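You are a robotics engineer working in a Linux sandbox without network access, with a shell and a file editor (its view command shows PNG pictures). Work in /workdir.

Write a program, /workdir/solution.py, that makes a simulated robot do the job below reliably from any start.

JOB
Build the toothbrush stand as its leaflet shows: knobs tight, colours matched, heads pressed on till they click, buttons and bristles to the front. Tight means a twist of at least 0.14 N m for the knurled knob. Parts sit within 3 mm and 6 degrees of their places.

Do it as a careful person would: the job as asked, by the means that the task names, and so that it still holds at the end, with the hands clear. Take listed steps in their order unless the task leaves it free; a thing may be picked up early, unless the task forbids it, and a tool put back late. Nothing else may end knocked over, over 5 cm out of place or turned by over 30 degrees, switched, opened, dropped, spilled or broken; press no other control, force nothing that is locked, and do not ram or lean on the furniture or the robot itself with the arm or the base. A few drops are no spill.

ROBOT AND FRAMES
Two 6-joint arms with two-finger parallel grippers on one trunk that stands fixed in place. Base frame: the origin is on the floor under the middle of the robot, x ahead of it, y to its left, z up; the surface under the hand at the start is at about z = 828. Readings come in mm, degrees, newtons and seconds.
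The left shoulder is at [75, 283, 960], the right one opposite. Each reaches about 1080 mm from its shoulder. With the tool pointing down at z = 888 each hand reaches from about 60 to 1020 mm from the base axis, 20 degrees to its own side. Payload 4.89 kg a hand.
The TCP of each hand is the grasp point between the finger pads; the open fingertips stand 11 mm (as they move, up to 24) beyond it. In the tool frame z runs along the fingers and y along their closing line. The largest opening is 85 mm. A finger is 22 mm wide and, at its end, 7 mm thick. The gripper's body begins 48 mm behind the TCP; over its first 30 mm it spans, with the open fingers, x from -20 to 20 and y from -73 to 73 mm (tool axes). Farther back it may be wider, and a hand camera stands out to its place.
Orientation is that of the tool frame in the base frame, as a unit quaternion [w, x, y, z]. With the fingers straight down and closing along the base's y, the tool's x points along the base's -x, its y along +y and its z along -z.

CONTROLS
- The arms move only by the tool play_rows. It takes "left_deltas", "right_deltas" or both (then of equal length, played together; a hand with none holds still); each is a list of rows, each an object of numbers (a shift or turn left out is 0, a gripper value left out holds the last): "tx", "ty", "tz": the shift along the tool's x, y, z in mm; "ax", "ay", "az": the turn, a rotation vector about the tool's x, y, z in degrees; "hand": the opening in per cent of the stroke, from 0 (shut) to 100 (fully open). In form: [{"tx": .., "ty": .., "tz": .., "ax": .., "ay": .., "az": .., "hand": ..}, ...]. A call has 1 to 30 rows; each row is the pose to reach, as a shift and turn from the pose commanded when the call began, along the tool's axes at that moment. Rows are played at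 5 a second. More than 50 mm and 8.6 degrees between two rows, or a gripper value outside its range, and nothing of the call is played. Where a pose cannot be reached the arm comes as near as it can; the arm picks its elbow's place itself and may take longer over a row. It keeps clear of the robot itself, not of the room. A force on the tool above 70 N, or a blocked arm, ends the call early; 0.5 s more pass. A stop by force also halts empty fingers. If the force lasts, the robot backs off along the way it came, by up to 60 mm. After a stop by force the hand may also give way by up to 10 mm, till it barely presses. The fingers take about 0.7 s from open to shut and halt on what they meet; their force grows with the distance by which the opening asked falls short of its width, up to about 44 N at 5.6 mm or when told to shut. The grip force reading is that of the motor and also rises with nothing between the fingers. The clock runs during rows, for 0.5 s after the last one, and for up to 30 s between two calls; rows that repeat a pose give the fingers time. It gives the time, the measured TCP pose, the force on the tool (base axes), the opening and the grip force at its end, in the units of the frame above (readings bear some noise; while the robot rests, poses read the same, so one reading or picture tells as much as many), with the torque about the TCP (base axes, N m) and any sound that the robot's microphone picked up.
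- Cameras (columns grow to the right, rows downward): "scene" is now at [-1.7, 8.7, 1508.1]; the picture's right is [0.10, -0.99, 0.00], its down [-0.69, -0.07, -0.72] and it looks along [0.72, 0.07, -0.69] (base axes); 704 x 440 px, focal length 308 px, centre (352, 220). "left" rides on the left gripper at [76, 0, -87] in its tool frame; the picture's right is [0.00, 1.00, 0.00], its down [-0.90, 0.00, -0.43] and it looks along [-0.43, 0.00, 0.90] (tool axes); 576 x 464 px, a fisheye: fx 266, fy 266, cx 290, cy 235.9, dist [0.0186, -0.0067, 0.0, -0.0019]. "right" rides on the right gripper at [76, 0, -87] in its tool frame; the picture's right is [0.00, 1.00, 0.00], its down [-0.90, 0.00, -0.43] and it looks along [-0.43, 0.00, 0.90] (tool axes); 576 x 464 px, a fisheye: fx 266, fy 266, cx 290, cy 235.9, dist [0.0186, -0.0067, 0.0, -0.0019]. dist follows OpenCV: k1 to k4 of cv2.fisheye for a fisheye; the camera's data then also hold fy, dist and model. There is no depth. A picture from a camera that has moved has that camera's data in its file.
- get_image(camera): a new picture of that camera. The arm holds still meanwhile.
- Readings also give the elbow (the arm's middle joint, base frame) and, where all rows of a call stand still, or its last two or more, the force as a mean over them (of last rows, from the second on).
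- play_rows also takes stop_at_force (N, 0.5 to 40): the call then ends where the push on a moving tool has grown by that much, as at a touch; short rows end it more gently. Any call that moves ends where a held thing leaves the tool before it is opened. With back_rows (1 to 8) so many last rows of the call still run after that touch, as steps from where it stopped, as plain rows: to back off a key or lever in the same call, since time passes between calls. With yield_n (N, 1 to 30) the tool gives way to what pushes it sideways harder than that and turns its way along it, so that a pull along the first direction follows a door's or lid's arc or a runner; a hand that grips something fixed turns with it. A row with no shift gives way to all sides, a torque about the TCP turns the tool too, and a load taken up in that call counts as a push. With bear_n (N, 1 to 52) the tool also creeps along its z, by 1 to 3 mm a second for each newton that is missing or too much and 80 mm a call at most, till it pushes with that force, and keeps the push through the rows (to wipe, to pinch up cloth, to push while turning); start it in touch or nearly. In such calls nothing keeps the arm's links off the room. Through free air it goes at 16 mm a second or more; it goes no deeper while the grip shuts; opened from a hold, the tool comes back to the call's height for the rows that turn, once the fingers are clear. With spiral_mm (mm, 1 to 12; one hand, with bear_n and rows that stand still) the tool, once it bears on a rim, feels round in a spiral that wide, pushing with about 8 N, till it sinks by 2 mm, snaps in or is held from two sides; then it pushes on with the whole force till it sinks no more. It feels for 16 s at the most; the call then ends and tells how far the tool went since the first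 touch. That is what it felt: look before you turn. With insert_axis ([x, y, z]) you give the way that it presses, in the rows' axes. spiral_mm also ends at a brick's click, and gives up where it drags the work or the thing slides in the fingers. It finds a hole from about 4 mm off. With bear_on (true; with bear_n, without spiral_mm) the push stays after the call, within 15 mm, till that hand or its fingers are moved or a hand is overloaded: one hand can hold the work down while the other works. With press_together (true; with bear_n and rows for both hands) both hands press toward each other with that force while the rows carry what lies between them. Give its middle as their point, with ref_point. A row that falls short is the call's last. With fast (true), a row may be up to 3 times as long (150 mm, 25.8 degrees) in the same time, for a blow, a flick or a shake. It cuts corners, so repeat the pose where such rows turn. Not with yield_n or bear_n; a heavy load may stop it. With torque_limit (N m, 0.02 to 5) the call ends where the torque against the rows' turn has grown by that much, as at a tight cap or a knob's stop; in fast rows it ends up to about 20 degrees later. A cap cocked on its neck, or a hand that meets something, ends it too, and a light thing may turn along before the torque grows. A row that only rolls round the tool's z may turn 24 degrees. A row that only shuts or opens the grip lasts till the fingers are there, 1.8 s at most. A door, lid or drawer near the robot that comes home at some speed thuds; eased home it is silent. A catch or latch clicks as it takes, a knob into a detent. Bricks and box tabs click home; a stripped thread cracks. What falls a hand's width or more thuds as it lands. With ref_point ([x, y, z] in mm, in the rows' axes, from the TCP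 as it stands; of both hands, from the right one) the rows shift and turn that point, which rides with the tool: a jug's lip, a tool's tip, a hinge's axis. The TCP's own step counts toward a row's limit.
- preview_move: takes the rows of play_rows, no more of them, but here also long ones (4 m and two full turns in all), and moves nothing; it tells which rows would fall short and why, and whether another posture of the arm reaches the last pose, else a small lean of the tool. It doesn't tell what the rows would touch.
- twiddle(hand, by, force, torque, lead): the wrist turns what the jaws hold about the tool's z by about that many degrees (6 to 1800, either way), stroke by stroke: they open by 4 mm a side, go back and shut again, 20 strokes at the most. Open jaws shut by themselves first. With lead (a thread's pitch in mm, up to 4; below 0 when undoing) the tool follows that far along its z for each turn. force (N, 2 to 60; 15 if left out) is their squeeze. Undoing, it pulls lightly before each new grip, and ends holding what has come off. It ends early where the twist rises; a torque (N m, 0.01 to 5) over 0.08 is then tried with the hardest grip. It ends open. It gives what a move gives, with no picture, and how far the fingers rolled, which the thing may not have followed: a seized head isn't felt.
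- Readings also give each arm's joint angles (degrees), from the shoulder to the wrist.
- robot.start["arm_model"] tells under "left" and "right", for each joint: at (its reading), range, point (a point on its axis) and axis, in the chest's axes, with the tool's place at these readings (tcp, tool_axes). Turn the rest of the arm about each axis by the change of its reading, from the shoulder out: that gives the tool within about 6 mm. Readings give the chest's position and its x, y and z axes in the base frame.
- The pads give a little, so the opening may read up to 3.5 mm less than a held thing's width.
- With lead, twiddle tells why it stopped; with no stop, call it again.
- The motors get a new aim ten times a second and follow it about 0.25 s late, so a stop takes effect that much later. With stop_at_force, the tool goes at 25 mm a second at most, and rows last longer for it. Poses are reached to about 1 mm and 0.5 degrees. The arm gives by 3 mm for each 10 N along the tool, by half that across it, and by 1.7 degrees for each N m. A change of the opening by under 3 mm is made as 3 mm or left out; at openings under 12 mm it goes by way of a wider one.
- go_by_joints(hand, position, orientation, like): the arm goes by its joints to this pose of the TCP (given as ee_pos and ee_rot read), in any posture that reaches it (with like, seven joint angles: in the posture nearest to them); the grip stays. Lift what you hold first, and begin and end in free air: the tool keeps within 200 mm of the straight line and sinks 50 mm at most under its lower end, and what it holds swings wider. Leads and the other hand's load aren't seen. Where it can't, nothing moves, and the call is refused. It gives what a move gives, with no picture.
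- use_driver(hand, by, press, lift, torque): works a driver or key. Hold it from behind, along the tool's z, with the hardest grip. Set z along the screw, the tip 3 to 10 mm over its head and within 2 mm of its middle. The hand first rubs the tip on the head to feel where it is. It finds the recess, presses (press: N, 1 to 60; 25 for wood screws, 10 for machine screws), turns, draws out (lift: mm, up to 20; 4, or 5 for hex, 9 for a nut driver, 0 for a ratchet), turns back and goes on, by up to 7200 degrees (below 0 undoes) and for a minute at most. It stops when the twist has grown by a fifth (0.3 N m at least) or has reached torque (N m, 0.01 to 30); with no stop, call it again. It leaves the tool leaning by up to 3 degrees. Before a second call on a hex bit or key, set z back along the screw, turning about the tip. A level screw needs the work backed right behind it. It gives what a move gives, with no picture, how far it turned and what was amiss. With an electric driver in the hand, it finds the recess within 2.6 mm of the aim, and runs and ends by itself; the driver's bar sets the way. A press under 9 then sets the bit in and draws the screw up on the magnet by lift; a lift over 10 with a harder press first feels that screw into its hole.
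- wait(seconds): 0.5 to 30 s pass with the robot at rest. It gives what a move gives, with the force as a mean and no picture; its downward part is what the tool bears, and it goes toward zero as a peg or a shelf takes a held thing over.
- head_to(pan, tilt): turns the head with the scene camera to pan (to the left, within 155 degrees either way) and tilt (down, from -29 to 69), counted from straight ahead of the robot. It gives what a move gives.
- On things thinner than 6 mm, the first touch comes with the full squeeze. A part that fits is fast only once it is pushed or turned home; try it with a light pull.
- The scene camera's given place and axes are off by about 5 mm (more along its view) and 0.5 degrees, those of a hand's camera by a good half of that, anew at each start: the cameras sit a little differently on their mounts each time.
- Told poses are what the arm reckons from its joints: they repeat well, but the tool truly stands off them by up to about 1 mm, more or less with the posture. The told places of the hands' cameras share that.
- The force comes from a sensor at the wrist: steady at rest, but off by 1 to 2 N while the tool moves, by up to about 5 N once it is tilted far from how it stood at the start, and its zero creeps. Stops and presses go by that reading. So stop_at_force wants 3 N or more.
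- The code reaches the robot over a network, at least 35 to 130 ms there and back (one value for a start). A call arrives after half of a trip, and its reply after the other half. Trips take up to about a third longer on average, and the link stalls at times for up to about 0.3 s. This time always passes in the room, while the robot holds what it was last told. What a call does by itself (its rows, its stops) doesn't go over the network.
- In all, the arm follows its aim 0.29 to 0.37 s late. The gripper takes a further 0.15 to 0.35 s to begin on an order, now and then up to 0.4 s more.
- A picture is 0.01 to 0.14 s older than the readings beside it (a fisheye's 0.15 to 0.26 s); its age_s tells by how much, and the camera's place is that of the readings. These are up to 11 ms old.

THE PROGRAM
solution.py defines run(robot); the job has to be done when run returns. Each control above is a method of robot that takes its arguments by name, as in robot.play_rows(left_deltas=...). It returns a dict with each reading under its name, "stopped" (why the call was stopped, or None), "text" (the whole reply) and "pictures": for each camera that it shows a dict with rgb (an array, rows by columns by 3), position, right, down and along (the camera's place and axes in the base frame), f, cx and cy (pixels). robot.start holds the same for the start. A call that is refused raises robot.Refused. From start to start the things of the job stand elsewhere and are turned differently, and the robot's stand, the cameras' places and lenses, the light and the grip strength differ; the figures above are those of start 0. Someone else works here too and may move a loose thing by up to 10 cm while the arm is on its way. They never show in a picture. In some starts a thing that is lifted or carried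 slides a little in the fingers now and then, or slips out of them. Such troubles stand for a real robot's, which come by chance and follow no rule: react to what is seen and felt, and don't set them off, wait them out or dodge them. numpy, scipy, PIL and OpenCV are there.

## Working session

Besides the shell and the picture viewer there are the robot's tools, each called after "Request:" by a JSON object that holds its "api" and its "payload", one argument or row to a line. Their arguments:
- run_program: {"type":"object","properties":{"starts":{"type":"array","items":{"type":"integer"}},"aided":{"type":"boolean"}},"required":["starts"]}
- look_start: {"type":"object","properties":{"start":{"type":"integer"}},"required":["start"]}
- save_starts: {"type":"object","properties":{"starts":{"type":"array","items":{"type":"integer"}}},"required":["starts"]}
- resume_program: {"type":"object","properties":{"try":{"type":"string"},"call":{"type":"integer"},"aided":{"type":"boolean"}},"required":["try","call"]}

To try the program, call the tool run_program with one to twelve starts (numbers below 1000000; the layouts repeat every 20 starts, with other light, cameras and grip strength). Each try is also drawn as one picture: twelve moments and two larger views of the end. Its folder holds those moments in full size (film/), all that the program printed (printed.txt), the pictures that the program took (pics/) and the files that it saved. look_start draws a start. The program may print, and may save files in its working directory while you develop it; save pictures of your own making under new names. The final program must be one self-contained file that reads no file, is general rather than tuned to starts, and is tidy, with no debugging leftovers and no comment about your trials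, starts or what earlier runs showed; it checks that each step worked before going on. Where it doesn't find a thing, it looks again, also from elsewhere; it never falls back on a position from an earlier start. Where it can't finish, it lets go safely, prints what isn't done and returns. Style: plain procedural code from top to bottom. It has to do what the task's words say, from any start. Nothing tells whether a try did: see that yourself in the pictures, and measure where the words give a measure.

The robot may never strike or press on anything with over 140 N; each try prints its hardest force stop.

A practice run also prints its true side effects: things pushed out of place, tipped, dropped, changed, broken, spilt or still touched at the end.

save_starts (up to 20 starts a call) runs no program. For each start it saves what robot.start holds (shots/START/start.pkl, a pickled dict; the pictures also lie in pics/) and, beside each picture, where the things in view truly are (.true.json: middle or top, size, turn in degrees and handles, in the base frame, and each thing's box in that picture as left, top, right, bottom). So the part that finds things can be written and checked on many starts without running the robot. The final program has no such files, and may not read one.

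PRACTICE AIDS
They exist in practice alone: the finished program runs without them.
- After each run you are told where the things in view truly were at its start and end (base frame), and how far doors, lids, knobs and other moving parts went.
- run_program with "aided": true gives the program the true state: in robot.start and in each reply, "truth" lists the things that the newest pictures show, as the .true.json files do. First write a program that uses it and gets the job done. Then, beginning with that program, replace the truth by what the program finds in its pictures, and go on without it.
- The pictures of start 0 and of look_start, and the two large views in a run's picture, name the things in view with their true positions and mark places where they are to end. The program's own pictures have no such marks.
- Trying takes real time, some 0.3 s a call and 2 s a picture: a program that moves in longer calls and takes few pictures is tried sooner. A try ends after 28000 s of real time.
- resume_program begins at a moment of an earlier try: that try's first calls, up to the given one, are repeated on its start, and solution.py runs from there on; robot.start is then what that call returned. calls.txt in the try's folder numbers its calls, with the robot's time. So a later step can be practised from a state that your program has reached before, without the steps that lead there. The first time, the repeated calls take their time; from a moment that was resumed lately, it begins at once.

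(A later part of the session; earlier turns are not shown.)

```bash
cd /workdir; cat src/a_head.py src/b_arm.py src/c_move.py
```

```text
"""Builds the toothbrush stand: spacers, rack plate, knobs, handles, heads, beaker.

Lengths are in mm, angles in degrees, forces in N. A pose is [x, y, z, yaw, tilt]: the tool
points down, is tilted about its closing line (towards its camera's side) and then yawed.
"""
import itertools
import re

import cv2
import numpy as np
from scipy.optimize import least_squares
from scipy.spatial.transform import Rotation

# The kit. Places on the base run along it from the middle of its four discs.
BASE_THICK = 22.5
DISCS = (-67.5, -22.5, 22.5, 67.5)
DISC_RADIUS = 18.5
RODS = (-106.0, 106.0)
ROD_HEIGHT = 74.5
RING = 159.0
PLATE_HOLE = 14.2
TRAY_FLOOR = 4.0
TRAY_HALF = (130.0, 100.0)
TRAY_RIM = 18.0
LEAFLET_LEAN = 33.0
LABEL_HALF_ANGLE = 20.0
BUTTON_AT, BUTTON_RADIUS = (0.0, -13.5, 92.0), 3.2
SIZE = {  # radius and height
    "spacer": (7.5, 55.0), "knob": (11.0, 18.0), "beaker": (28.0, 85.0),
    "handle": (13.0, 150.0), "head": (6.8, 68.0), "plate": (24.0, 8.0),
}
PROFILE = {  # heights and radii of the coloured bodies
    "handle": ((0, 13.0), (108, 13.0), (129, 9.6)),
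    "head": ((0, 6.5), (14, 7.0), (30, 4.9), (42, 3.5), (50, 3.1)),
    "beaker": ((0, 28.0), (85, 28.0)),
}
SEAT = {  # how high a part's foot is set above the base, and how far above that it meets its rod, hole or ring
    "spacer": (0.0, 74.5), "plate": (55.0, 19.5), "knob": (68.5, 6.0),
    "handle": (0.0, 63.0), "head": (143.0, 7.0), "beaker": (0.0, 5.0),
}
GRASP = {  # the height at which a part is taken, how far beyond the TCP that lies, and its width there
    "spacer": (42.0, 5.0, 16.0), "plate": (10.0, 12.5, 48.0), "knob": (12.0, 15.0, 22.0),
    "handle": (103.0, 5.0, 26.0), "head": (55.0, 1.0, 13.0), "beaker": (68.0, 5.0, 56.0),
}
FALLEN_GRASPS = {"spacer": (42, 30), "knob": (17, 9), "handle": (103, 80, 55), "head": (19,), "beaker": (68, 45)}
TRAVEL = {"head": 13.0, "knob": 5.5}  # how much farther a seated part is pressed or screwed
HOLDERS = {"handle": (17.5, 22.0), "head": (2.5, 16.0)}  # radius and height of what holds them in their tray
COLOURS = ("blue", "pink", "green", "orange")
HUES = {  # middle hue, its tolerance, least saturation
    "blue": (225, 25, 0.40), "pink": (340, 24, 0.16), "green": (112, 40, 0.28),
    "orange": (20, 14, 0.70), "teal": (174, 18, 0.35), "bamboo": (42, 10, 0.33), "wood": (25, 10, 0.22),
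    "brown": (35, 19, 0.33), "bristle": (200, 13, 0.35),
}

# The robot.
UPPER_ARM, FOREARM, ARM_OFFSET, WRIST, TOOL = 425.0, 392.2, 134.0, 100.0, 242.0
STROKE = 85.0
CAMERA = np.array([76.0, 0.0, -87.0])
SIDE = {"left": 1, "right": -1}
UP = np.array([0.0, 0.0, 1.0])

state = {}


class Trouble(Exception):
    """A step did not work."""


# ---------------------------------------------------------------- geometry

def heading(angle):
    return np.array([np.cos(np.radians(angle)), np.sin(np.radians(angle)), 0.0])


def wrap(angle):
    return (angle + 180.0) % 360.0 - 180.0


def bearing(vector):
    return np.degrees(np.arctan2(vector[1], vector[0]))


def unit(vectors):
    return vectors / (np.linalg.norm(vectors, axis=-1, keepdims=True) + 1e-9)


def yaw_axes(yaw):
    return np.stack([heading(yaw), heading(yaw + 90), UP], 1)


def lying_axes(direction):
    return np.stack([heading(direction + 90), UP, heading(direction)], 1)


def tool_axes(pose):
    c, s = np.cos(np.radians(pose[4])), np.sin(np.radians(pose[4]))
    return yaw_axes(pose[3]) @ np.array([[-c, 0, -s], [0, 1, 0], [s, 0, -c]])


def make_pose(point, yaw, tilt=0.0):
    return np.array([point[0], point[1], point[2], yaw, tilt], float)


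def raised(pose, height):
    return pose + np.array([0, 0, height, 0, 0])


def upright(part):
    return part["axes"][2, 2] > 0.95


def middle_of(part):
    return part["at"] + part["axes"][:, 2] * SIZE[part["kind"]][1] / 2


def turn_over(part):
    part.update(at=2 * middle_of(part) - part["at"], axes=part["axes"] * (1, -1, -1))


def yaw_of(part):
    return bearing(part["axes"][:, 0])


def name_of(part):
    return " ".join(filter(None, (part.get("colour"), part["kind"])))


def on_base(along, height=0.0, across=0.0):
    """A point given in the frame of the stand's base; across is positive towards its back."""
    base = state["base"]
    return base["at"] + yaw_axes(base["yaw"]) @ np.array([along, across, height])


# ---------------------------------------------------------------- arm and room model

def arm_azimuth(hand, wrist):
    """The way the arm points when its wrist is at that place."""
    out = wrist - state["shoulder"][hand]
    return bearing(out) + SIDE[hand] * np.degrees(np.arcsin(ARM_OFFSET / max(np.hypot(out[0], out[1]), ARM_OFFSET + 1)))


def arm_shape(hand, pose):
    """Returns the reach to spare (below 0: out of reach) and balls that cover the arm."""
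    axes, shoulder = tool_axes(pose), state["shoulder"][hand]
    wrist = pose[:3] - TOOL * axes[:, 2]
    azimuth = arm_azimuth(hand, wrist)
    normal = heading(azimuth + 90)
    link = np.cross(axes[:, 2], normal)
    link /= np.linalg.norm(link)
    knuckle = wrist - WRIST * link
    forearm_end = knuckle + SIDE[hand] * ARM_OFFSET * normal
    span = forearm_end - shoulder
    length = np.linalg.norm(span)
    roll = np.degrees(np.arctan2(link @ axes[:, 1], -link @ axes[:, 0]))
    roll = abs(pose[3] - azimuth + wrap(-roll - pose[3] + azimuth))
    spare = min(UPPER_ARM + FOREARM - 6 - length, length - 250, 5 * (170 - roll))
    foot = min((length ** 2 + UPPER_ARM ** 2 - FOREARM ** 2) / (2 * length), UPPER_ARM)
    elbow = shoulder + (span * foot + np.cross(span, normal) * np.sqrt(UPPER_ARM ** 2 - foot ** 2)) / length
    centres = [wrist, knuckle, (knuckle + forearm_end) / 2]
    centres += [forearm_end + (elbow - forearm_end) * k for k in (0, 0.15, 0.3, 0.45)]
    return spare, np.c_[centres, np.full(len(centres), 52.0)]


def fingertip(opening):
    """How far the fingertips stand beyond the TCP."""
    return np.sqrt(57.15 ** 2 - (opening / 2 - 5.4) ** 2) - 32.6


def gripper_shape(opening):
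    """Balls (x, y, z, radius) that cover the gripper, in the tool frame."""
    opening = round(opening)
    if opening not in state["shapes"]:
        half, tip = opening / 2, fingertip(opening)
        knee = np.array([57 + 0.11 * opening, -64 - 0.28 * opening])
        rods = [  # from (y, z), to (y, z), radius, half width
            ((half + 3.5, tip - 3.5), (half + 3.5, tip - 36), 3.5, 8),
            ((half + 9, tip - 9), (half + 9, tip - 36), 4, 6),
            ((half + 9, tip - 43), (half + 27, tip - 51), 6.5, 9),
            ((half + 27, tip - 51), knee, 6.5, 9),
            ((half + 8, tip - 46), (14, -80), 6, 14),
            (knee, (30, -84), 6.5, 3),
            ((6, -59), (32, -84), 10, 11),
        ]
        balls = []
        for start, end, radius, width in rods:
            count = int(np.hypot(*np.subtract(end, start)) / radius) + 2
            for y, z in np.linspace(start, end, count):
                balls += [(x, s * y, z, radius) for x in (-width, 0, width) for s in (-1, 1)]
        balls += [(x, y, -110, 12) for x in (-27, 0, 27) for y in (-20, 20)]
        balls += [(0, 0, z, 41) for z in (-125, -150, -175, -200)]
        balls += [(-46, y, z, 13) for y in (-9, 9) for z in (-92, -105, -118)]
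        balls += [(78, 0, -100, 21), (55, 0, -114, 11)]
        state["shapes"][opening] = np.array(balls, float)
    return state["shapes"][opening]


def block(centre, half, yaw=0.0, corner=0.0, axes=None):
    """An obstacle: a box whose upright edges may be rounded."""
    axes = yaw_axes(yaw) if axes is None else axes
    return np.r_[centre, axes.ravel(), half, corner]


def post(foot, radius, height, axes=np.eye(3)):
    return block(foot + axes[:, 2] * height / 2, (radius, radius, height / 2), corner=radius, axes=axes)


def distances(points, blocks):
    """Signed distance of each point (columns) from each block (rows)."""
    local = np.abs((points[None] - blocks[:, None, :3]) @ blocks[:, 3:12].reshape(-1, 3, 3))
    corner = blocks[:, None, 15]
    beyond = local - blocks[:, None, 12:15]
    flat = beyond[..., :2] + corner[..., None]
    side = np.linalg.norm(np.maximum(flat, 0), axis=2) + np.minimum(flat.max(2), 0) - corner
    top = beyond[..., 2]
    return np.hypot(np.maximum(side, 0), np.maximum(top, 0)) + np.minimum(np.maximum(side, top), 0)


def clearance(hand, pose, balls, blocks):
    """Returns the reach to spare and the least gap (30 at most) between arm, gripper or load and the blocks."""
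    spare, arm = arm_shape(hand, pose)
    centres = pose[:3] + balls[:, :3] @ tool_axes(pose).T
    gap = min(30.0, (distances(arm[:, :3], blocks) - arm[:, 3]).min())
    near = blocks[distances(centres[::7], blocks).min(1) < 130]
    if len(near):
        gap = min(gap, (distances(centres, near) - balls[:, 3]).min())
    return spare, gap

# ---------------------------------------------------------------- moving

def call(name, **arguments):
    try:
        state["reply"] = getattr(state["robot"], name)(**arguments)
    except state["robot"].Refused as refusal:
        raise Trouble("the robot refused: %s" % refusal)
    if re.search("heard:.*(snap|click)", state["reply"]["text"]):
        state["clicked"] = True
    return state["reply"]


def measured(hand):
    """The TCP's place and the tool's axes, as last read."""
    reply = state["reply"]
    w, x, y, z = reply[hand + "_ee_rot"]
    return np.array(reply[hand + "_ee_pos"], float), Rotation.from_quat([x, y, z, w]).as_matrix()


def pose_of(hand):
    place, axes = measured(hand)
    joints = state["reply"][hand + "_joint angles"]
    rough = (joints[6] - joints[0]) * SIDE[hand]
    yaw = rough + wrap(np.degrees(np.arctan2(-axes[0, 1], axes[1, 1])) - rough)
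    return make_pose(place, yaw, np.degrees(np.arctan2(-axes[:, 2] @ heading(yaw), -axes[2, 2])))


def opening_of(hand):
    return float(np.clip(state["reply"][hand + "_opening"], 0, STROKE))


def force_on(hand):
    return np.array(state["reply"][hand + "_contact_force"], float)


def make_row(shift, turn=(0, 0, 0)):
    return dict(zip(("tx", "ty", "tz", "ax", "ay", "az"), map(float, np.r_[shift, turn])))


def play(hand, rows, **options):
    return call("play_rows", **{hand + "_deltas": rows}, **options)


def play_poses(hand, poses, opening=None, **options):
    """Plays the poses as rows; returns why the arm was stopped, or None."""
    for first in range(0, len(poses), 30):
        place, axes = measured(hand)
        rows = [make_row(axes.T @ (pose[:3] - place),
                         Rotation.from_matrix(axes.T @ tool_axes(pose)).as_rotvec(degrees=True))
                for pose in poses[first:first + 30]]
        if opening is not None:
            rows[0]["hand"] = 100 * opening / STROKE
        if play(hand, rows, **options)["stopped"]:
            return state["reply"]["stopped"]
    return None


def spaced(waypoints, step, turn=8.0):
    """Poses along the waypoints, at most a step or a turn apart."""
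    waypoints = np.array(waypoints)
    legs = np.diff(waypoints, axis=0)
    lengths = np.maximum(np.linalg.norm(legs[:, :3], axis=1) / step, np.linalg.norm(legs[:, 3:], axis=1) / turn)
    poses = []
    for start, leg, length in zip(waypoints, legs, lengths):
        count = int(np.ceil(length))
        poses += [start + leg * k / count for k in range(1, count + 1)]
    return poses or [waypoints[-1]]


def glide(hand, waypoints, opening=None, step=35.0, **options):
    """Moves through the waypoints and comes to rest."""
    start = pose_of(hand)
    poses = [start] + spaced([start] + list(waypoints), step)
    if len(poses) > 3:
        poses[1:-1] = [0.7 * poses[0] + 0.3 * poses[1]] + poses[1:-1] + [0.3 * poses[-2] + 0.7 * poses[-1]]
    stopped = play_poses(hand, poses[1:] + poses[-1:], opening, **options)
    if stopped:
        raise Trouble("the %s hand was stopped: %s" % (hand, stopped))


def shift(hand, by, step=5.0, **options):
    """Shifts the tool in a straight line; returns why it was stopped, or None."""
    by = measured(hand)[1].T @ np.asarray(by, float)
    count = int(np.clip(np.ceil(np.linalg.norm(by) / step), 1, 29))
    rows = [make_row(by * k / count) for k in range(1, count + 1)]
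    return play(hand, rows + rows[-1:], **options)["stopped"]


def set_opening(hand, opening):
    """Opens or shuts the fingers; returns the opening reached."""
    play(hand, [{"hand": 100 * opening / STROKE}] * 2)
    return opening_of(hand)


def carried(hand):
    """Balls that cover what the hand holds."""
    return np.concatenate([np.zeros((0, 4))] + [load_shape(part) for part in state["parts"] if part.get("held") == hand])


def within_reach(hand, pose, spare=15.0):
    """The pose, drawn in towards the shoulder as far as the arm's reach asks."""
    pose = pose.copy()
    inward = state["shoulder"][hand][:2] - pose[:2]
    for _ in range(30):
        if arm_shape(hand, pose)[0] >= spare:
            break
        pose[:2] += 10 * inward / np.linalg.norm(inward)
    return pose


def travel(hand, goal, opening=None):
    """Goes to the goal by a way that keeps arm, gripper and load clear of everything known."""
    start, blocks = pose_of(hand), obstacles()
    load = carried(hand)
    balls = np.r_[gripper_shape(opening_of(hand)), load]
    if opening is not None and abs(opening - opening_of(hand)) > 3:
        balls = np.r_[balls, gripper_shape(opening)]
    ends = [clearance(hand, pose, balls, blocks) for pose in (start, goal)]
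    if ends[1][0] < -12:
        raise Trouble("the %s hand cannot reach there" % hand)
    least_spare = min(0.0, ends[0][0], ends[1][0]) - 1
    ways, detours = [[goal]], []
    for height in max(start[2], goal[2]) + np.array([0, 25, 50, 80, 120, 160, 220]):
        above = [within_reach(hand, raised(pose, height - pose[2]), 3) for pose in (start, goal)]
        middle = (above[0] + above[1]) / 2
        middle[:2] += 0.2 * (state["shoulder"][hand][:2] * (1, 0) - middle[:2])
        ways.append(above + [goal])
        (detours if len(load) else ways).append([above[0], middle, above[1], goal])  # it may leave the counter
    best = (-np.inf, None)
    for way in ways + detours:
        worst = np.inf
        for pose in spaced([start] + way, 16, 8):
            spare, gap = clearance(hand, pose, balls, blocks)
            wanted = min([25.0] + [end[1] + 0.15 * np.linalg.norm(pose[:3] - at[:3])
                                   for end, at in zip(ends, (start, goal))])
            worst = min(worst, gap - wanted, -100 if spare < least_spare else np.inf)
            if worst <= best[0]:
                break
        if worst > best[0]:
            best = (worst, way)
        if best[0] > -1:
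            break
    if best[0] < -18:
        raise Trouble("no clear way for the %s hand" % hand)
    glide(hand, best[1], opening, 35 if len(load) else 45)
```

```bash
cd /workdir; cat src/d_see.py src/e_world.py
```

```text
# ---------------------------------------------------------------- pictures

def make_view(picture):
    axes = np.stack([picture["right"], picture["down"], picture["along"]], 1)
    rgb = picture["rgb"].astype(np.float32) / 255
    view = {"rgb": rgb, "told": (np.array(picture["position"], float), axes),
            "focal": np.array([picture["f"], picture.get("fy", picture["f"])]),
            "centre": np.array([picture["cx"], picture["cy"]]),
            "dist": picture["dist"] if picture.get("model") == "fisheye" else None,
            "free": np.ones(rgb.shape[:2], np.float32)}
    return mounted(view, np.zeros(6))


def mounted(view, error):
    """The view with its camera shifted and turned on its mount by the given error."""
    place, axes = view["told"]
    return dict(view, place=place + axes @ error[:3],
                axes=axes @ Rotation.from_rotvec(error[3:], degrees=True).as_matrix())


def project(view, points):
    local = (np.asarray(points) - view["place"]) @ view["axes"]
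    if view["dist"] is None:
        scale = 1 / np.maximum(local[..., 2], 1e-3)
    else:
        radius = np.hypot(local[..., 0], local[..., 1]) + 1e-9
        angle = np.minimum(np.arctan2(radius, local[..., 2]), 1.6)
        scale = angle * np.polyval(np.r_[view["dist"][::-1], 1], angle ** 2) / radius
    return view["centre"] + view["focal"] * local[..., :2] * scale[..., None]


def sample(view, points, layer="rgb"):
    """What the picture, or its layer of a named colour, shows at a grid (rows by columns by 3) of points."""
    if layer not in view:
        view[layer] = shade(view["rgb"], layer).astype(np.float32)
    pixels = project(view, points).astype(np.float32)
    mode = cv2.INTER_CUBIC if layer == "rgb" else cv2.INTER_LINEAR
    return cv2.remap(view[layer], pixels[..., 0], pixels[..., 1], mode)


def cover(view, centres, radii):
    """Marks the pixels that the given balls hide."""
    ranges = np.linalg.norm(centres - view["place"], axis=1)
    for pixel, radius, distance in zip(project(view, centres), radii, ranges):
        if distance > 1.5 * radius:
            size = view["focal"][0] * np.arcsin(radius / distance)
            cv2.circle(view["free"], (int(pixel[0]), int(pixel[1])), int(size + 1), 0.0, -1)


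def hand_view(hand, picture):
    view = mounted(make_view(picture), state["mount"][hand])
    view["tool"] = place, axes = measured(hand)
    rows, columns = np.indices(view["free"].shape)
    view["free"][np.hypot(columns - view["centre"][0], rows - view["centre"][1]) > 1.06 * view["focal"][0]] = 0
    balls = gripper_shape(opening_of(hand))
    balls = balls[balls[:, 0] < 40]
    cover(view, place + balls[:, :3] @ axes.T, balls[:, 3])
    return view


def look(camera):
    picture = state["robot"].get_image(camera=camera)["pictures"][camera]
    return make_view(picture) if camera == "scene" else hand_view(camera, picture)


def level_grid(centre, half_x, half_y, cell):
    """Points of a level plane; rows run along x and columns along y."""
    x, y = np.meshgrid(np.arange(-half_x, half_x + cell / 2, cell),
                       np.arange(-half_y, half_y + cell / 2, cell), indexing="ij")
    return np.stack([x, y, 0 * x], -1) + centre


def shade(rgb, name):
    """From 0 to 1: how well the pixels fit a named colour."""
    hue, saturation, value = np.moveaxis(cv2.cvtColor(np.clip(rgb, 1e-3, 1).astype(np.float32), cv2.COLOR_RGB2HSV), -1, 0)
    if name == "black":
        return np.clip((0.24 - value) / 0.08, 0, 1)
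    if name == "grey":
        return np.clip((0.32 - saturation) / 0.1, 0, 1) * np.clip((value - 0.15) / 0.06, 0, 1)
    if name == "white":
        return np.clip((0.30 - saturation) / 0.1, 0, 1) * np.clip((value - 0.40) / 0.15, 0, 1)
    middle, tolerance, least = HUES[name]
    least = least * (1 - 0.3 * np.clip((value - 0.9) / 0.08, 0, 1))  # glare bleaches colours
    return (np.clip((tolerance - np.abs(wrap(hue - middle))) / 4 + 0.5, 0, 1)
            * np.clip((saturation - least) / 0.1 + 0.5, 0, 1) * np.clip((value - 0.06) / 0.05, 0, 1))


def smooth(layer, sigma):
    return cv2.GaussianBlur(layer.astype(np.float32), (0, 0), sigma)


def match(grid, probes, yaws):
    """Finds a pattern on a level grid. A probe is (layer, along, across); returns place, yaw, mean."""
    cell = grid[1, 0, 0] - grid[0, 0, 0]
    pad = int(max(np.hypot(along, across) for _, along, across in probes) / cell) + 2
    padded = {id(layer): np.pad(layer, pad) for layer, _, _ in probes}
    rows, columns = grid.shape[:2]
    best = (None, 0.0, -np.inf)
    for yaw in yaws:
        total = np.zeros((rows, columns), np.float32)
        for layer, along, across in probes:
            i, j = np.round((along * heading(yaw) + across * heading(yaw + 90))[:2] / cell).astype(int) + pad
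            total += padded[id(layer)][i:i + rows, j:j + columns]
        if total.max() / len(probes) > best[2]:
            best = (grid.reshape(-1, 3)[total.argmax()].copy(), float(yaw), total.max() / len(probes))
    return best


# ---------------------------------------------------------------- fitting outlines
# An outline is a list of strands: (points, tangents, outward, colour inside, colour outside or None).
# Inside, "dark" stands for anything darker than what lies outside, and None for anything unlike it.

EDGE_BLEED = 0.5  # by how much a coloured shape may look swollen or shrunk


def circle(centre, radius, count, axes=np.eye(3)):
    """Points, tangents and outward directions of a circle about the third of the axes."""
    angles = np.arange(count) * 2 * np.pi / count
    outward = np.outer(np.cos(angles), axes[:, 0]) + np.outer(np.sin(angles), axes[:, 1])
    return centre + radius * outward, np.cross(axes[:, 2], outward), outward


def find_edges(view, strand, reach):
    """Looks across a strand for its edge in the picture.

    Returns the directions searched, how far off the edge lies, where it was found and where
    the strand is in sight at all.
    """
    points, tangents, outward, inside, outside = strand
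    normals = unit(np.cross(tangents, points - view["place"]))
    normals *= np.sign((normals * outward).sum(1, keepdims=True) + 1e-9)
    step = np.linalg.norm(points - view["place"], axis=1).mean() / view["focal"][0] / 4
    half = int(reach / step) + 1
    steps = np.arange(-half - 14, half + 15) * step
    grid = points[:, None] + normals[:, None] * steps[None, :, None]
    rgb = cv2.blur(sample(view, grid), (3, 1))
    tried, rows = np.arange(14, 2 * half + 15), np.arange(len(points))[:, None]
    step_over = rgb[:, tried + 5] - rgb[:, tried - 5]
    if inside in ("dark", None):
        contrast = step_over.mean(2) if inside else np.linalg.norm(step_over, axis=2)
        merit = np.ones_like(contrast)
    else:
        within = cv2.blur(shade(rgb, inside).astype(np.float32), (9, 1))
        beyond = 1 - within if outside is None else cv2.blur(shade(rgb, outside).astype(np.float32), (9, 1))
        contrast = np.linalg.norm(step_over, axis=2)
        merit = within[:, tried - 7] * beyond[:, tried + 7]
    best = ((merit * np.minimum(contrast, 0.3)) * (1 - 0.3 * np.abs(steps[tried]) / reach)).argmax(1)[:, None]
    near = best + 14 + np.arange(-9, 10)
    light = np.maximum(rgb, 0) ** 1.6  # the lens blurs light, not pixel values
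    change = light[rows, best + 24] - light[rows, best + 4]
    slope = ((light[rows, near + 1] - light[rows, near - 1]) * change).sum(2)
    weight = np.maximum(slope - 0.4 * slope.max(1, keepdims=True), 0) + 1e-9
    in_sight = sample(view, points[None], "free")[0] > 0.5
    found = in_sight & (merit[rows, best][:, 0] > 0.3) & (contrast[rows, best][:, 0] > 0.04)
    return normals, (weight * steps[near]).sum(1) / weight.sum(1), found, in_sight


def fit_outline(views, outline, at, axes, play, reaches, frame=np.eye(3)):
    """Shifts and turns a thing till outline(view, at, axes) lies on the edges in the views.

    play tells how far it may well shift along, and turn about, the axes of the frame.
    Returns its place, its axes, the share of the outline in sight that fits, and how many points do.
    """
    firmness = 1 / np.maximum(np.r_[play[:3], np.radians(play[3:]), EDGE_BLEED], 1e-4) ** 2
    total = np.zeros(7)
    for reach in reaches:
        rows, misses, pixel, sighted = [], [], [], 0
        for view in views:
            for strand in outline(view, at, axes):
                if len(strand[0]):
                    normals, offsets, found, in_sight = find_edges(view, strand, reach)
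                    bleeds = np.full(len(found), strand[3] not in ("dark", None))
                    rows.append(np.c_[normals @ frame, np.cross(strand[0] - at, normals) @ frame, bleeds][found])
                    misses.append(offsets[found])
                    pixel.append(np.linalg.norm(strand[0][found] - view["place"], axis=1) / view["focal"][0])
                    sighted += in_sight.sum()
        if sum(map(len, misses)) < 6:
            return at, axes, 0.0, 0
        rows, misses, pixel = np.concatenate(rows), np.concatenate(misses), np.concatenate(pixel)
        move = np.zeros(7)
        for scale in (1.0, 0.5, 0.3, 0.2, 0.2):
            weight = 1 / (1 + ((misses - rows @ move) / np.maximum(scale * reach, 0.4 * pixel)) ** 2) / pixel ** 2
            move = np.linalg.solve(rows.T @ (weight[:, None] * rows) + np.diag(firmness),
                                   rows.T @ (weight * misses) - firmness * total)
        total[:6] += move[:6]
        at, axes = at + frame @ move[:3], Rotation.from_rotvec(frame @ move[3:6]).as_matrix() @ axes
    fitting = int((np.abs(misses - rows @ move) < 0.25 + 0.7 * pixel).sum())
    return at, axes, fitting / sighted, fitting


def plate_outline(view, at, axes):
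    """The plate's edges: of each wall the upper or the lower one, whichever borders on the background."""
    sides = [((along, side * 24.0, 0), (1, 0, 0), (0, side, 0)) for along in range(-112, 113, 7) for side in (-1, 1)]
    sides += [((side * 120.0, across, 0), (0, 1, 0), (side, 0, 0)) for across in range(-18, 19, 3) for side in (-1, 1)]
    for along in DISCS:
        rim, tangents, outward = circle(np.array([along, 0, 0]), PLATE_HOLE, 24)
        sides += list(zip(rim, tangents, -outward))
    points, tangents, outward = np.moveaxis(np.array(sides, float), 1, 0) @ axes.T
    hidden = ((view["place"] - at - points) * outward).sum(1) < 0
    return [(at + points[which] + height * axes[:, 2], tangents[which], outward[which], colour, None)
            for which, height, colour in ((hidden, SIZE["plate"][1], "bamboo"), (~hidden, 0, "brown"))]


def stand_outline(view, at, axes):
    """The discs on the base, or the plate once it hides them."""
    if parts_of("plate", placed=True):
        return plate_outline(view, at + SIZE["spacer"][1] * axes[:, 2], axes)
    return [circle(at + along * axes[:, 0], DISC_RADIUS, 48, axes) + (colour, "grey")
            for along, colour in zip(DISCS, state["base"]["colours"])]


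def limbs(view, at, axes, profile, lowest):
    """The two edges along which a turned shape bends out of sight."""
    profile, axis, sight = np.array(profile, float), axes[:, 2], view["place"] - at
    heights = np.linspace(lowest + 2, profile[-1, 0] - 2, 20)
    radii = np.interp(heights, *profile.T)
    slopes = np.interp(heights + 0.5, *profile.T) - np.interp(heights - 0.5, *profile.T)
    aside = sight - (sight @ axis) * axis
    cosine = (radii - slopes * (heights - sight @ axis)) / (np.linalg.norm(aside) + 1e-6)
    shown = np.tile(np.abs(cosine) < 1, 2)
    heights, radii, slopes, cosine = (np.tile(row, 2)[shown, None] for row in (heights, radii, slopes, cosine))
    sides = np.repeat([-1, 1], 20)[shown, None]
    outward = cosine * unit(aside) + sides * np.sqrt(1 - cosine ** 2) * np.cross(axis, unit(aside))
    return at + heights * axis + radii * outward, axis + slopes * outward, outward


def arc(view, at, axes, height, radius, near, way=0):
    """The near or the far part of a circle round a turned shape; outward is along its axis if way is given."""
    points, tangents, outward = circle(at + height * axes[:, 2], radius, 36, axes)
    keep = (((view["place"] - points) * outward).sum(1) > 0) == near
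    return points[keep], tangents[keep], (0 * outward + way * axes[:, 2] if way else outward)[keep]


def outline_of(part):
    """The function that gives a part's outline as seen in a view."""
    kind, colour = part["kind"], part.get("colour", "teal")
    radius, height = SIZE[kind]

    def outline(view, at, axes):
        seen = view, at, axes
        if kind == "spacer":
            top = at + height * axes[:, 2]
            return [circle(top, 7.8, 32, axes) + (None, None), circle(top, 4.0, 16, axes) + ("dark", None)]
        if kind == "knob" and part.get("lost"):  # its top is a mirror, and may look like anything
            return [circle(at + height * axes[:, 2], 9.0, 36, axes) + (None, None)]
        if kind == "knob":
            return [arc(*seen, height, 9.0, False) + ("grey", None)]
        whole = kind != "handle" or part.get("held") or not upright(part)
        strands = [limbs(*seen, PROFILE[kind], 10 * (kind == "handle") if whole else 66) + (colour, None)]
        if kind == "beaker":  # from close by, its glossy sides only mirror what is around
            strands = [] if part.get("held") else strands
            strands += [arc(*seen, height, 25.3, True) + ("dark", None), arc(*seen, height, radius, False) + (colour, None),
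                        arc(*seen, 0, radius, True, -1) + (None, None)]
        if kind == "head":
            strands.append(arc(*seen, 1.8, 5.8, True, -1) + (colour, None))
        if kind == "handle":
            strands.append(arc(*seen, 129.2, 9.6, True, 1) + (colour, "grey"))
            strands.append(arc(*seen, 130.6, 9.2, False) + ("grey", None))
            if whole:
                strands.append(arc(*seen, 10.4, radius, True, -1) + ("dark", None))
        return strands

    return plate_outline if kind == "plate" else outline


def label_outline(view, at, axes):
    """A handle's button, and the long edges of the light label round it."""
    strands = [circle(at + axes @ BUTTON_AT, BUTTON_RADIUS, 14, axes[:, [2, 0, 1]]) + ("dark", None)]
    heights = np.arange(72, 101, 2)
    for side in (-1, 1):
        way = axes @ heading(side * LABEL_HALF_ANGLE - 90)
        if unit((view["place"] - at) * (1, 1, 0)) @ way > 0.5:
            along, outward = (np.tile(row, (len(heights), 1)) for row in (axes[:, 2], side * np.cross(way, axes[:, 2])))
            strands.append((at + 13.3 * way + heights[:, None] * along, along, outward, "dark", None))
    return strands


# ---------------------------------------------------------------- finding the base

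def spot_base(view):
    """Looks for four coloured discs in a row on grey; returns the base or None."""
    grid = level_grid((720, 20, state["table"] + BASE_THICK), 330, 480, 3.0)
    rgb, free = sample(view, grid), sample(view, grid, "free")
    colours = {name: smooth(shade(rgb, name) * free, 2) for name in COLOURS}
    coloured, grey = np.max(list(colours.values()), 0), smooth(shade(rgb, "grey") * free, 1)
    probes = [(coloured, along + dx, dy) for along in DISCS for dx, dy in ((-8, 0), (8, 0), (0, -8), (0, 8))]
    probes += [(grey, along, across) for along in (-100, -45, 0, 45, 100, 140, 180) for across in (-30, 30)]
    at, yaw, score = match(grid, probes, range(0, 360, 2))
    base = {"at": at, "yaw": wrap(yaw)}
    spots = [np.round((at + along * heading(yaw) - grid[0, 0])[:2] / 3).astype(int) for along in DISCS]
    spots = np.clip(spots, 0, np.array(grey.shape) - 1)
    base["colours"] = [max(COLOURS, key=lambda name: colours[name][i, j]) for i, j in spots]
    return base if score > 0.6 and len(set(base["colours"])) == 4 else None


def fit_mount(hand, views):
    """Finds how the camera sits on its mount, and where the base is, from views of the discs."""
    base, error = dict(state["base"]), state["mount"][hand]
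    for reaches in ((8, 4, 2), (3, 1.5)):
        seen = []
        for view in views:
            view = mounted(view, error)
            for along, colour in zip(DISCS, base["colours"]):
                centre, _, _, count = fit_outline(
                    [view], lambda view, at, axes: [circle(at, DISC_RADIUS, 48) + (colour, "grey")],
                    base["at"] + along * heading(base["yaw"]), np.eye(3), (20, 20, 10, 0, 0, 0), reaches)
                if count > 32:
                    seen.append((view, along, project(view, centre)))
        if len(seen) < 2.5 * len(views):
            return False

        def misses(q):
            pixels = [project(mounted(view, q[4:]), q[:3] + along * heading(q[3])) - pixel
                      for view, along, pixel in seen]
            return np.r_[np.ravel(pixels), q[4:7] * 0.1, q[7:] * 1.0]

        fit = least_squares(misses, np.r_[base["at"], base["yaw"], error], loss="soft_l1", f_scale=0.3)
        base["at"], base["yaw"], error = fit.x[:3], fit.x[3], fit.x[4:]
    if np.percentile(np.abs(fit.fun), 90) > 0.7:
        return False
    state["mount"][hand] = error
    state.update(base=base, table=base["at"][2] - BASE_THICK)
    return True


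# ---------------------------------------------------------------- what stands where
# A part is a dict: kind, colour, at (the middle of its foot), axes (x along the stand's row, z its
# own axis) and, as the job goes on: along (its place on the base), held (by which hand), grip,
# lost, fallen, placed (on its seat), fast (pressed home or turned right) and done.

def parts_of(kind, **having):
    return [part for part in state["parts"]
            if part["kind"] == kind and all(part.get(key, False) == value for key, value in having.items())]


def part_blocks(part):
    radius, height = SIZE[part["kind"]]
    at, axes = part["at"], part["axes"]
    if part["kind"] == "plate":
        return [block(at + axes[:, 2] * height / 2, (120, radius, height / 2), axes=axes)]
    if part["kind"] == "handle":
        return [post(at, radius, 116, axes), post(at, 11, 130, axes), post(at, 2.5, height, axes)]
    if part["kind"] == "head":
        return [post(at, radius, height, axes), block(at + axes @ (0, -6, 61), (7, 5, 7), axes=axes)]
    return [post(at, radius, height, axes)]


def load_shape(part):
    """Balls that cover a held part, in the tool frame."""
    radius, height = SIZE[part["kind"]]
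    if part["kind"] == "plate":
        points, radius = [(x, y, 4) for x in range(-115, 116, 10) for y in (-19, 0, 19)], 5.0
    else:
        points = [(0, 0, z) for z in np.linspace(0.7 * radius, height - radius, int(height / radius) + 1)]
    offset, axes = part["grip"]
    return np.c_[offset + np.array(points) @ axes.T, np.full(len(points), radius)]


def base_block():
    return block(on_base(36, -BASE_THICK / 2), (162, 45, BASE_THICK / 2), state["base"]["yaw"])


def floor_under(points):
    """The height of the counter, tray floor, base or fitted plate under the points."""
    flat = np.reshape(points, (-1, 3)) * (1, 1, 0) + UP * (state["table"] + 1)
    floor = np.full(len(flat), state["table"])
    supports = [(block(tray["at"], TRAY_HALF + (50,), tray["yaw"]), TRAY_FLOOR) for tray in state["trays"].values()]
    supports.append((base_block(), BASE_THICK))
    if parts_of("plate", placed=True):
        supports.append((block(on_base(0), (120, 24, 50), state["base"]["yaw"]), BASE_THICK + SEAT["handle"][1]))
    for support, height in supports:
        floor[distances(flat, support[None])[0] < 0] = state["table"] + height
    return floor.reshape(np.shape(points)[:-1])


def rim_through(part):
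    """The yaw of the tray's rim that the part is wedged on, or None if it stands free."""
    tray = state["trays"]["left"]
    beyond = np.abs((part["at"] - tray["at"]) @ yaw_axes(tray["yaw"]))[:2] - TRAY_HALF
    if part["kind"] == "spacer" and upright(part) and -6.5 < beyond.max() < 3:
        return tray["yaw"] + 90 * (beyond[0] > beyond[1])
    return None


def other(hand):
    return "right" if hand == "left" else "left"


BEHIND_TRAY = {"left": ((-65, 265), (235, 100, 215)), "right": ((110, 190), (190, 50, 90))}


def obstacles(without=()):
    """What the hands keep clear of: all that is known, and the room behind and beside the trays."""
    table = state["table"]
    blocks = [block((900, 0, table - 200), (520, 1500, 200))]
    if "base" in state:
        blocks += [base_block(), post(on_base(RING), 32, 5)] + [post(on_base(along), 3, ROD_HEIGHT) for along in RODS]
        blocks += [post(on_base(along), 3, 9) for along in DISCS] + state["holders"] + state["busy"]
    for part in state["parts"]:
        if "at" in part and not part.get("held") and not any(part is left_out for left_out in without):
            blocks += part_blocks(part)
    for hand, tray in state["trays"].items():
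        axes = yaw_axes(tray["yaw"])
        for centre, half in (((-128, 0), (2, 100, TRAY_RIM)), ((128, 0), (2, 100, TRAY_RIM)),
                             ((0, -98), (130, 2, TRAY_RIM)), ((0, 98), (130, 2, TRAY_RIM)),
                             ((0, 0), TRAY_HALF + (TRAY_FLOOR,)), ((0, 330), (320, 100, 215)), BEHIND_TRAY[hand]):
            blocks.append(block(tray["at"] + axes[:, :2] @ centre, half, axes=axes))
        if "room" in tray:  # this tray has two pegs and two rests for the plate; the leaflet leans back beside it
            blocks += [post(tray["at"] + axes @ (-90, across, 0), 3.5, TRAY_RIM) for across in (-55, 0)]
            blocks += [block(tray["at"] + axes @ (along, 64, 0), (5, 28, TRAY_RIM), axes=axes) for along in (-70, 70)]
            leaning = axes @ Rotation.from_euler("x", 90 - LEAFLET_LEAN, degrees=True).as_matrix()
            middle = tray["at"] + axes @ (-200 - tray["room"], -130, 0) + leaning @ (0, 148, -90)
            blocks.append(block(middle, (200, 148, 90), axes=leaning))
    return np.array(blocks)


def park(hand):
    travel(hand, make_pose((380, 400 * SIDE[hand], state["table"] + 320), 0))


def use(hand):
    """Gets the other hand out of the way."""
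    if state["working"] != hand:
        park(other(hand))
        state["working"] = hand


def viewpoint(hand, point, distance, yaw, tilt=0.0):
    """A free pose within reach whose tool points at the point from about that far away."""
    pose = make_pose(point, yaw, tilt)
    pose[:3] -= distance * tool_axes(pose)[:, 2]
    blocks = obstacles()
    balls = np.r_[gripper_shape(STROKE), carried(hand)]
    for height in range(0, 260, 15):
        tried = within_reach(hand, raised(pose, height), 25)
        if clearance(hand, tried, balls, blocks)[1] > 22:
            break
    return tried


def look_around(hand, point, looks):
    """Views of a point; each look is a yaw (inwards for either hand), a tilt and a distance."""
    use(hand)
    views = []
    for yaw, tilt, distance in looks:
        pose = viewpoint(hand, point, distance, yaw * SIDE[hand], tilt)
        if arm_shape(hand, pose)[0] > 0:
            travel(hand, pose, None if len(carried(hand)) else STROKE)
            views.append(look(hand))
    if not views:
        raise Trouble("the %s hand cannot look there" % hand)
    return views
```

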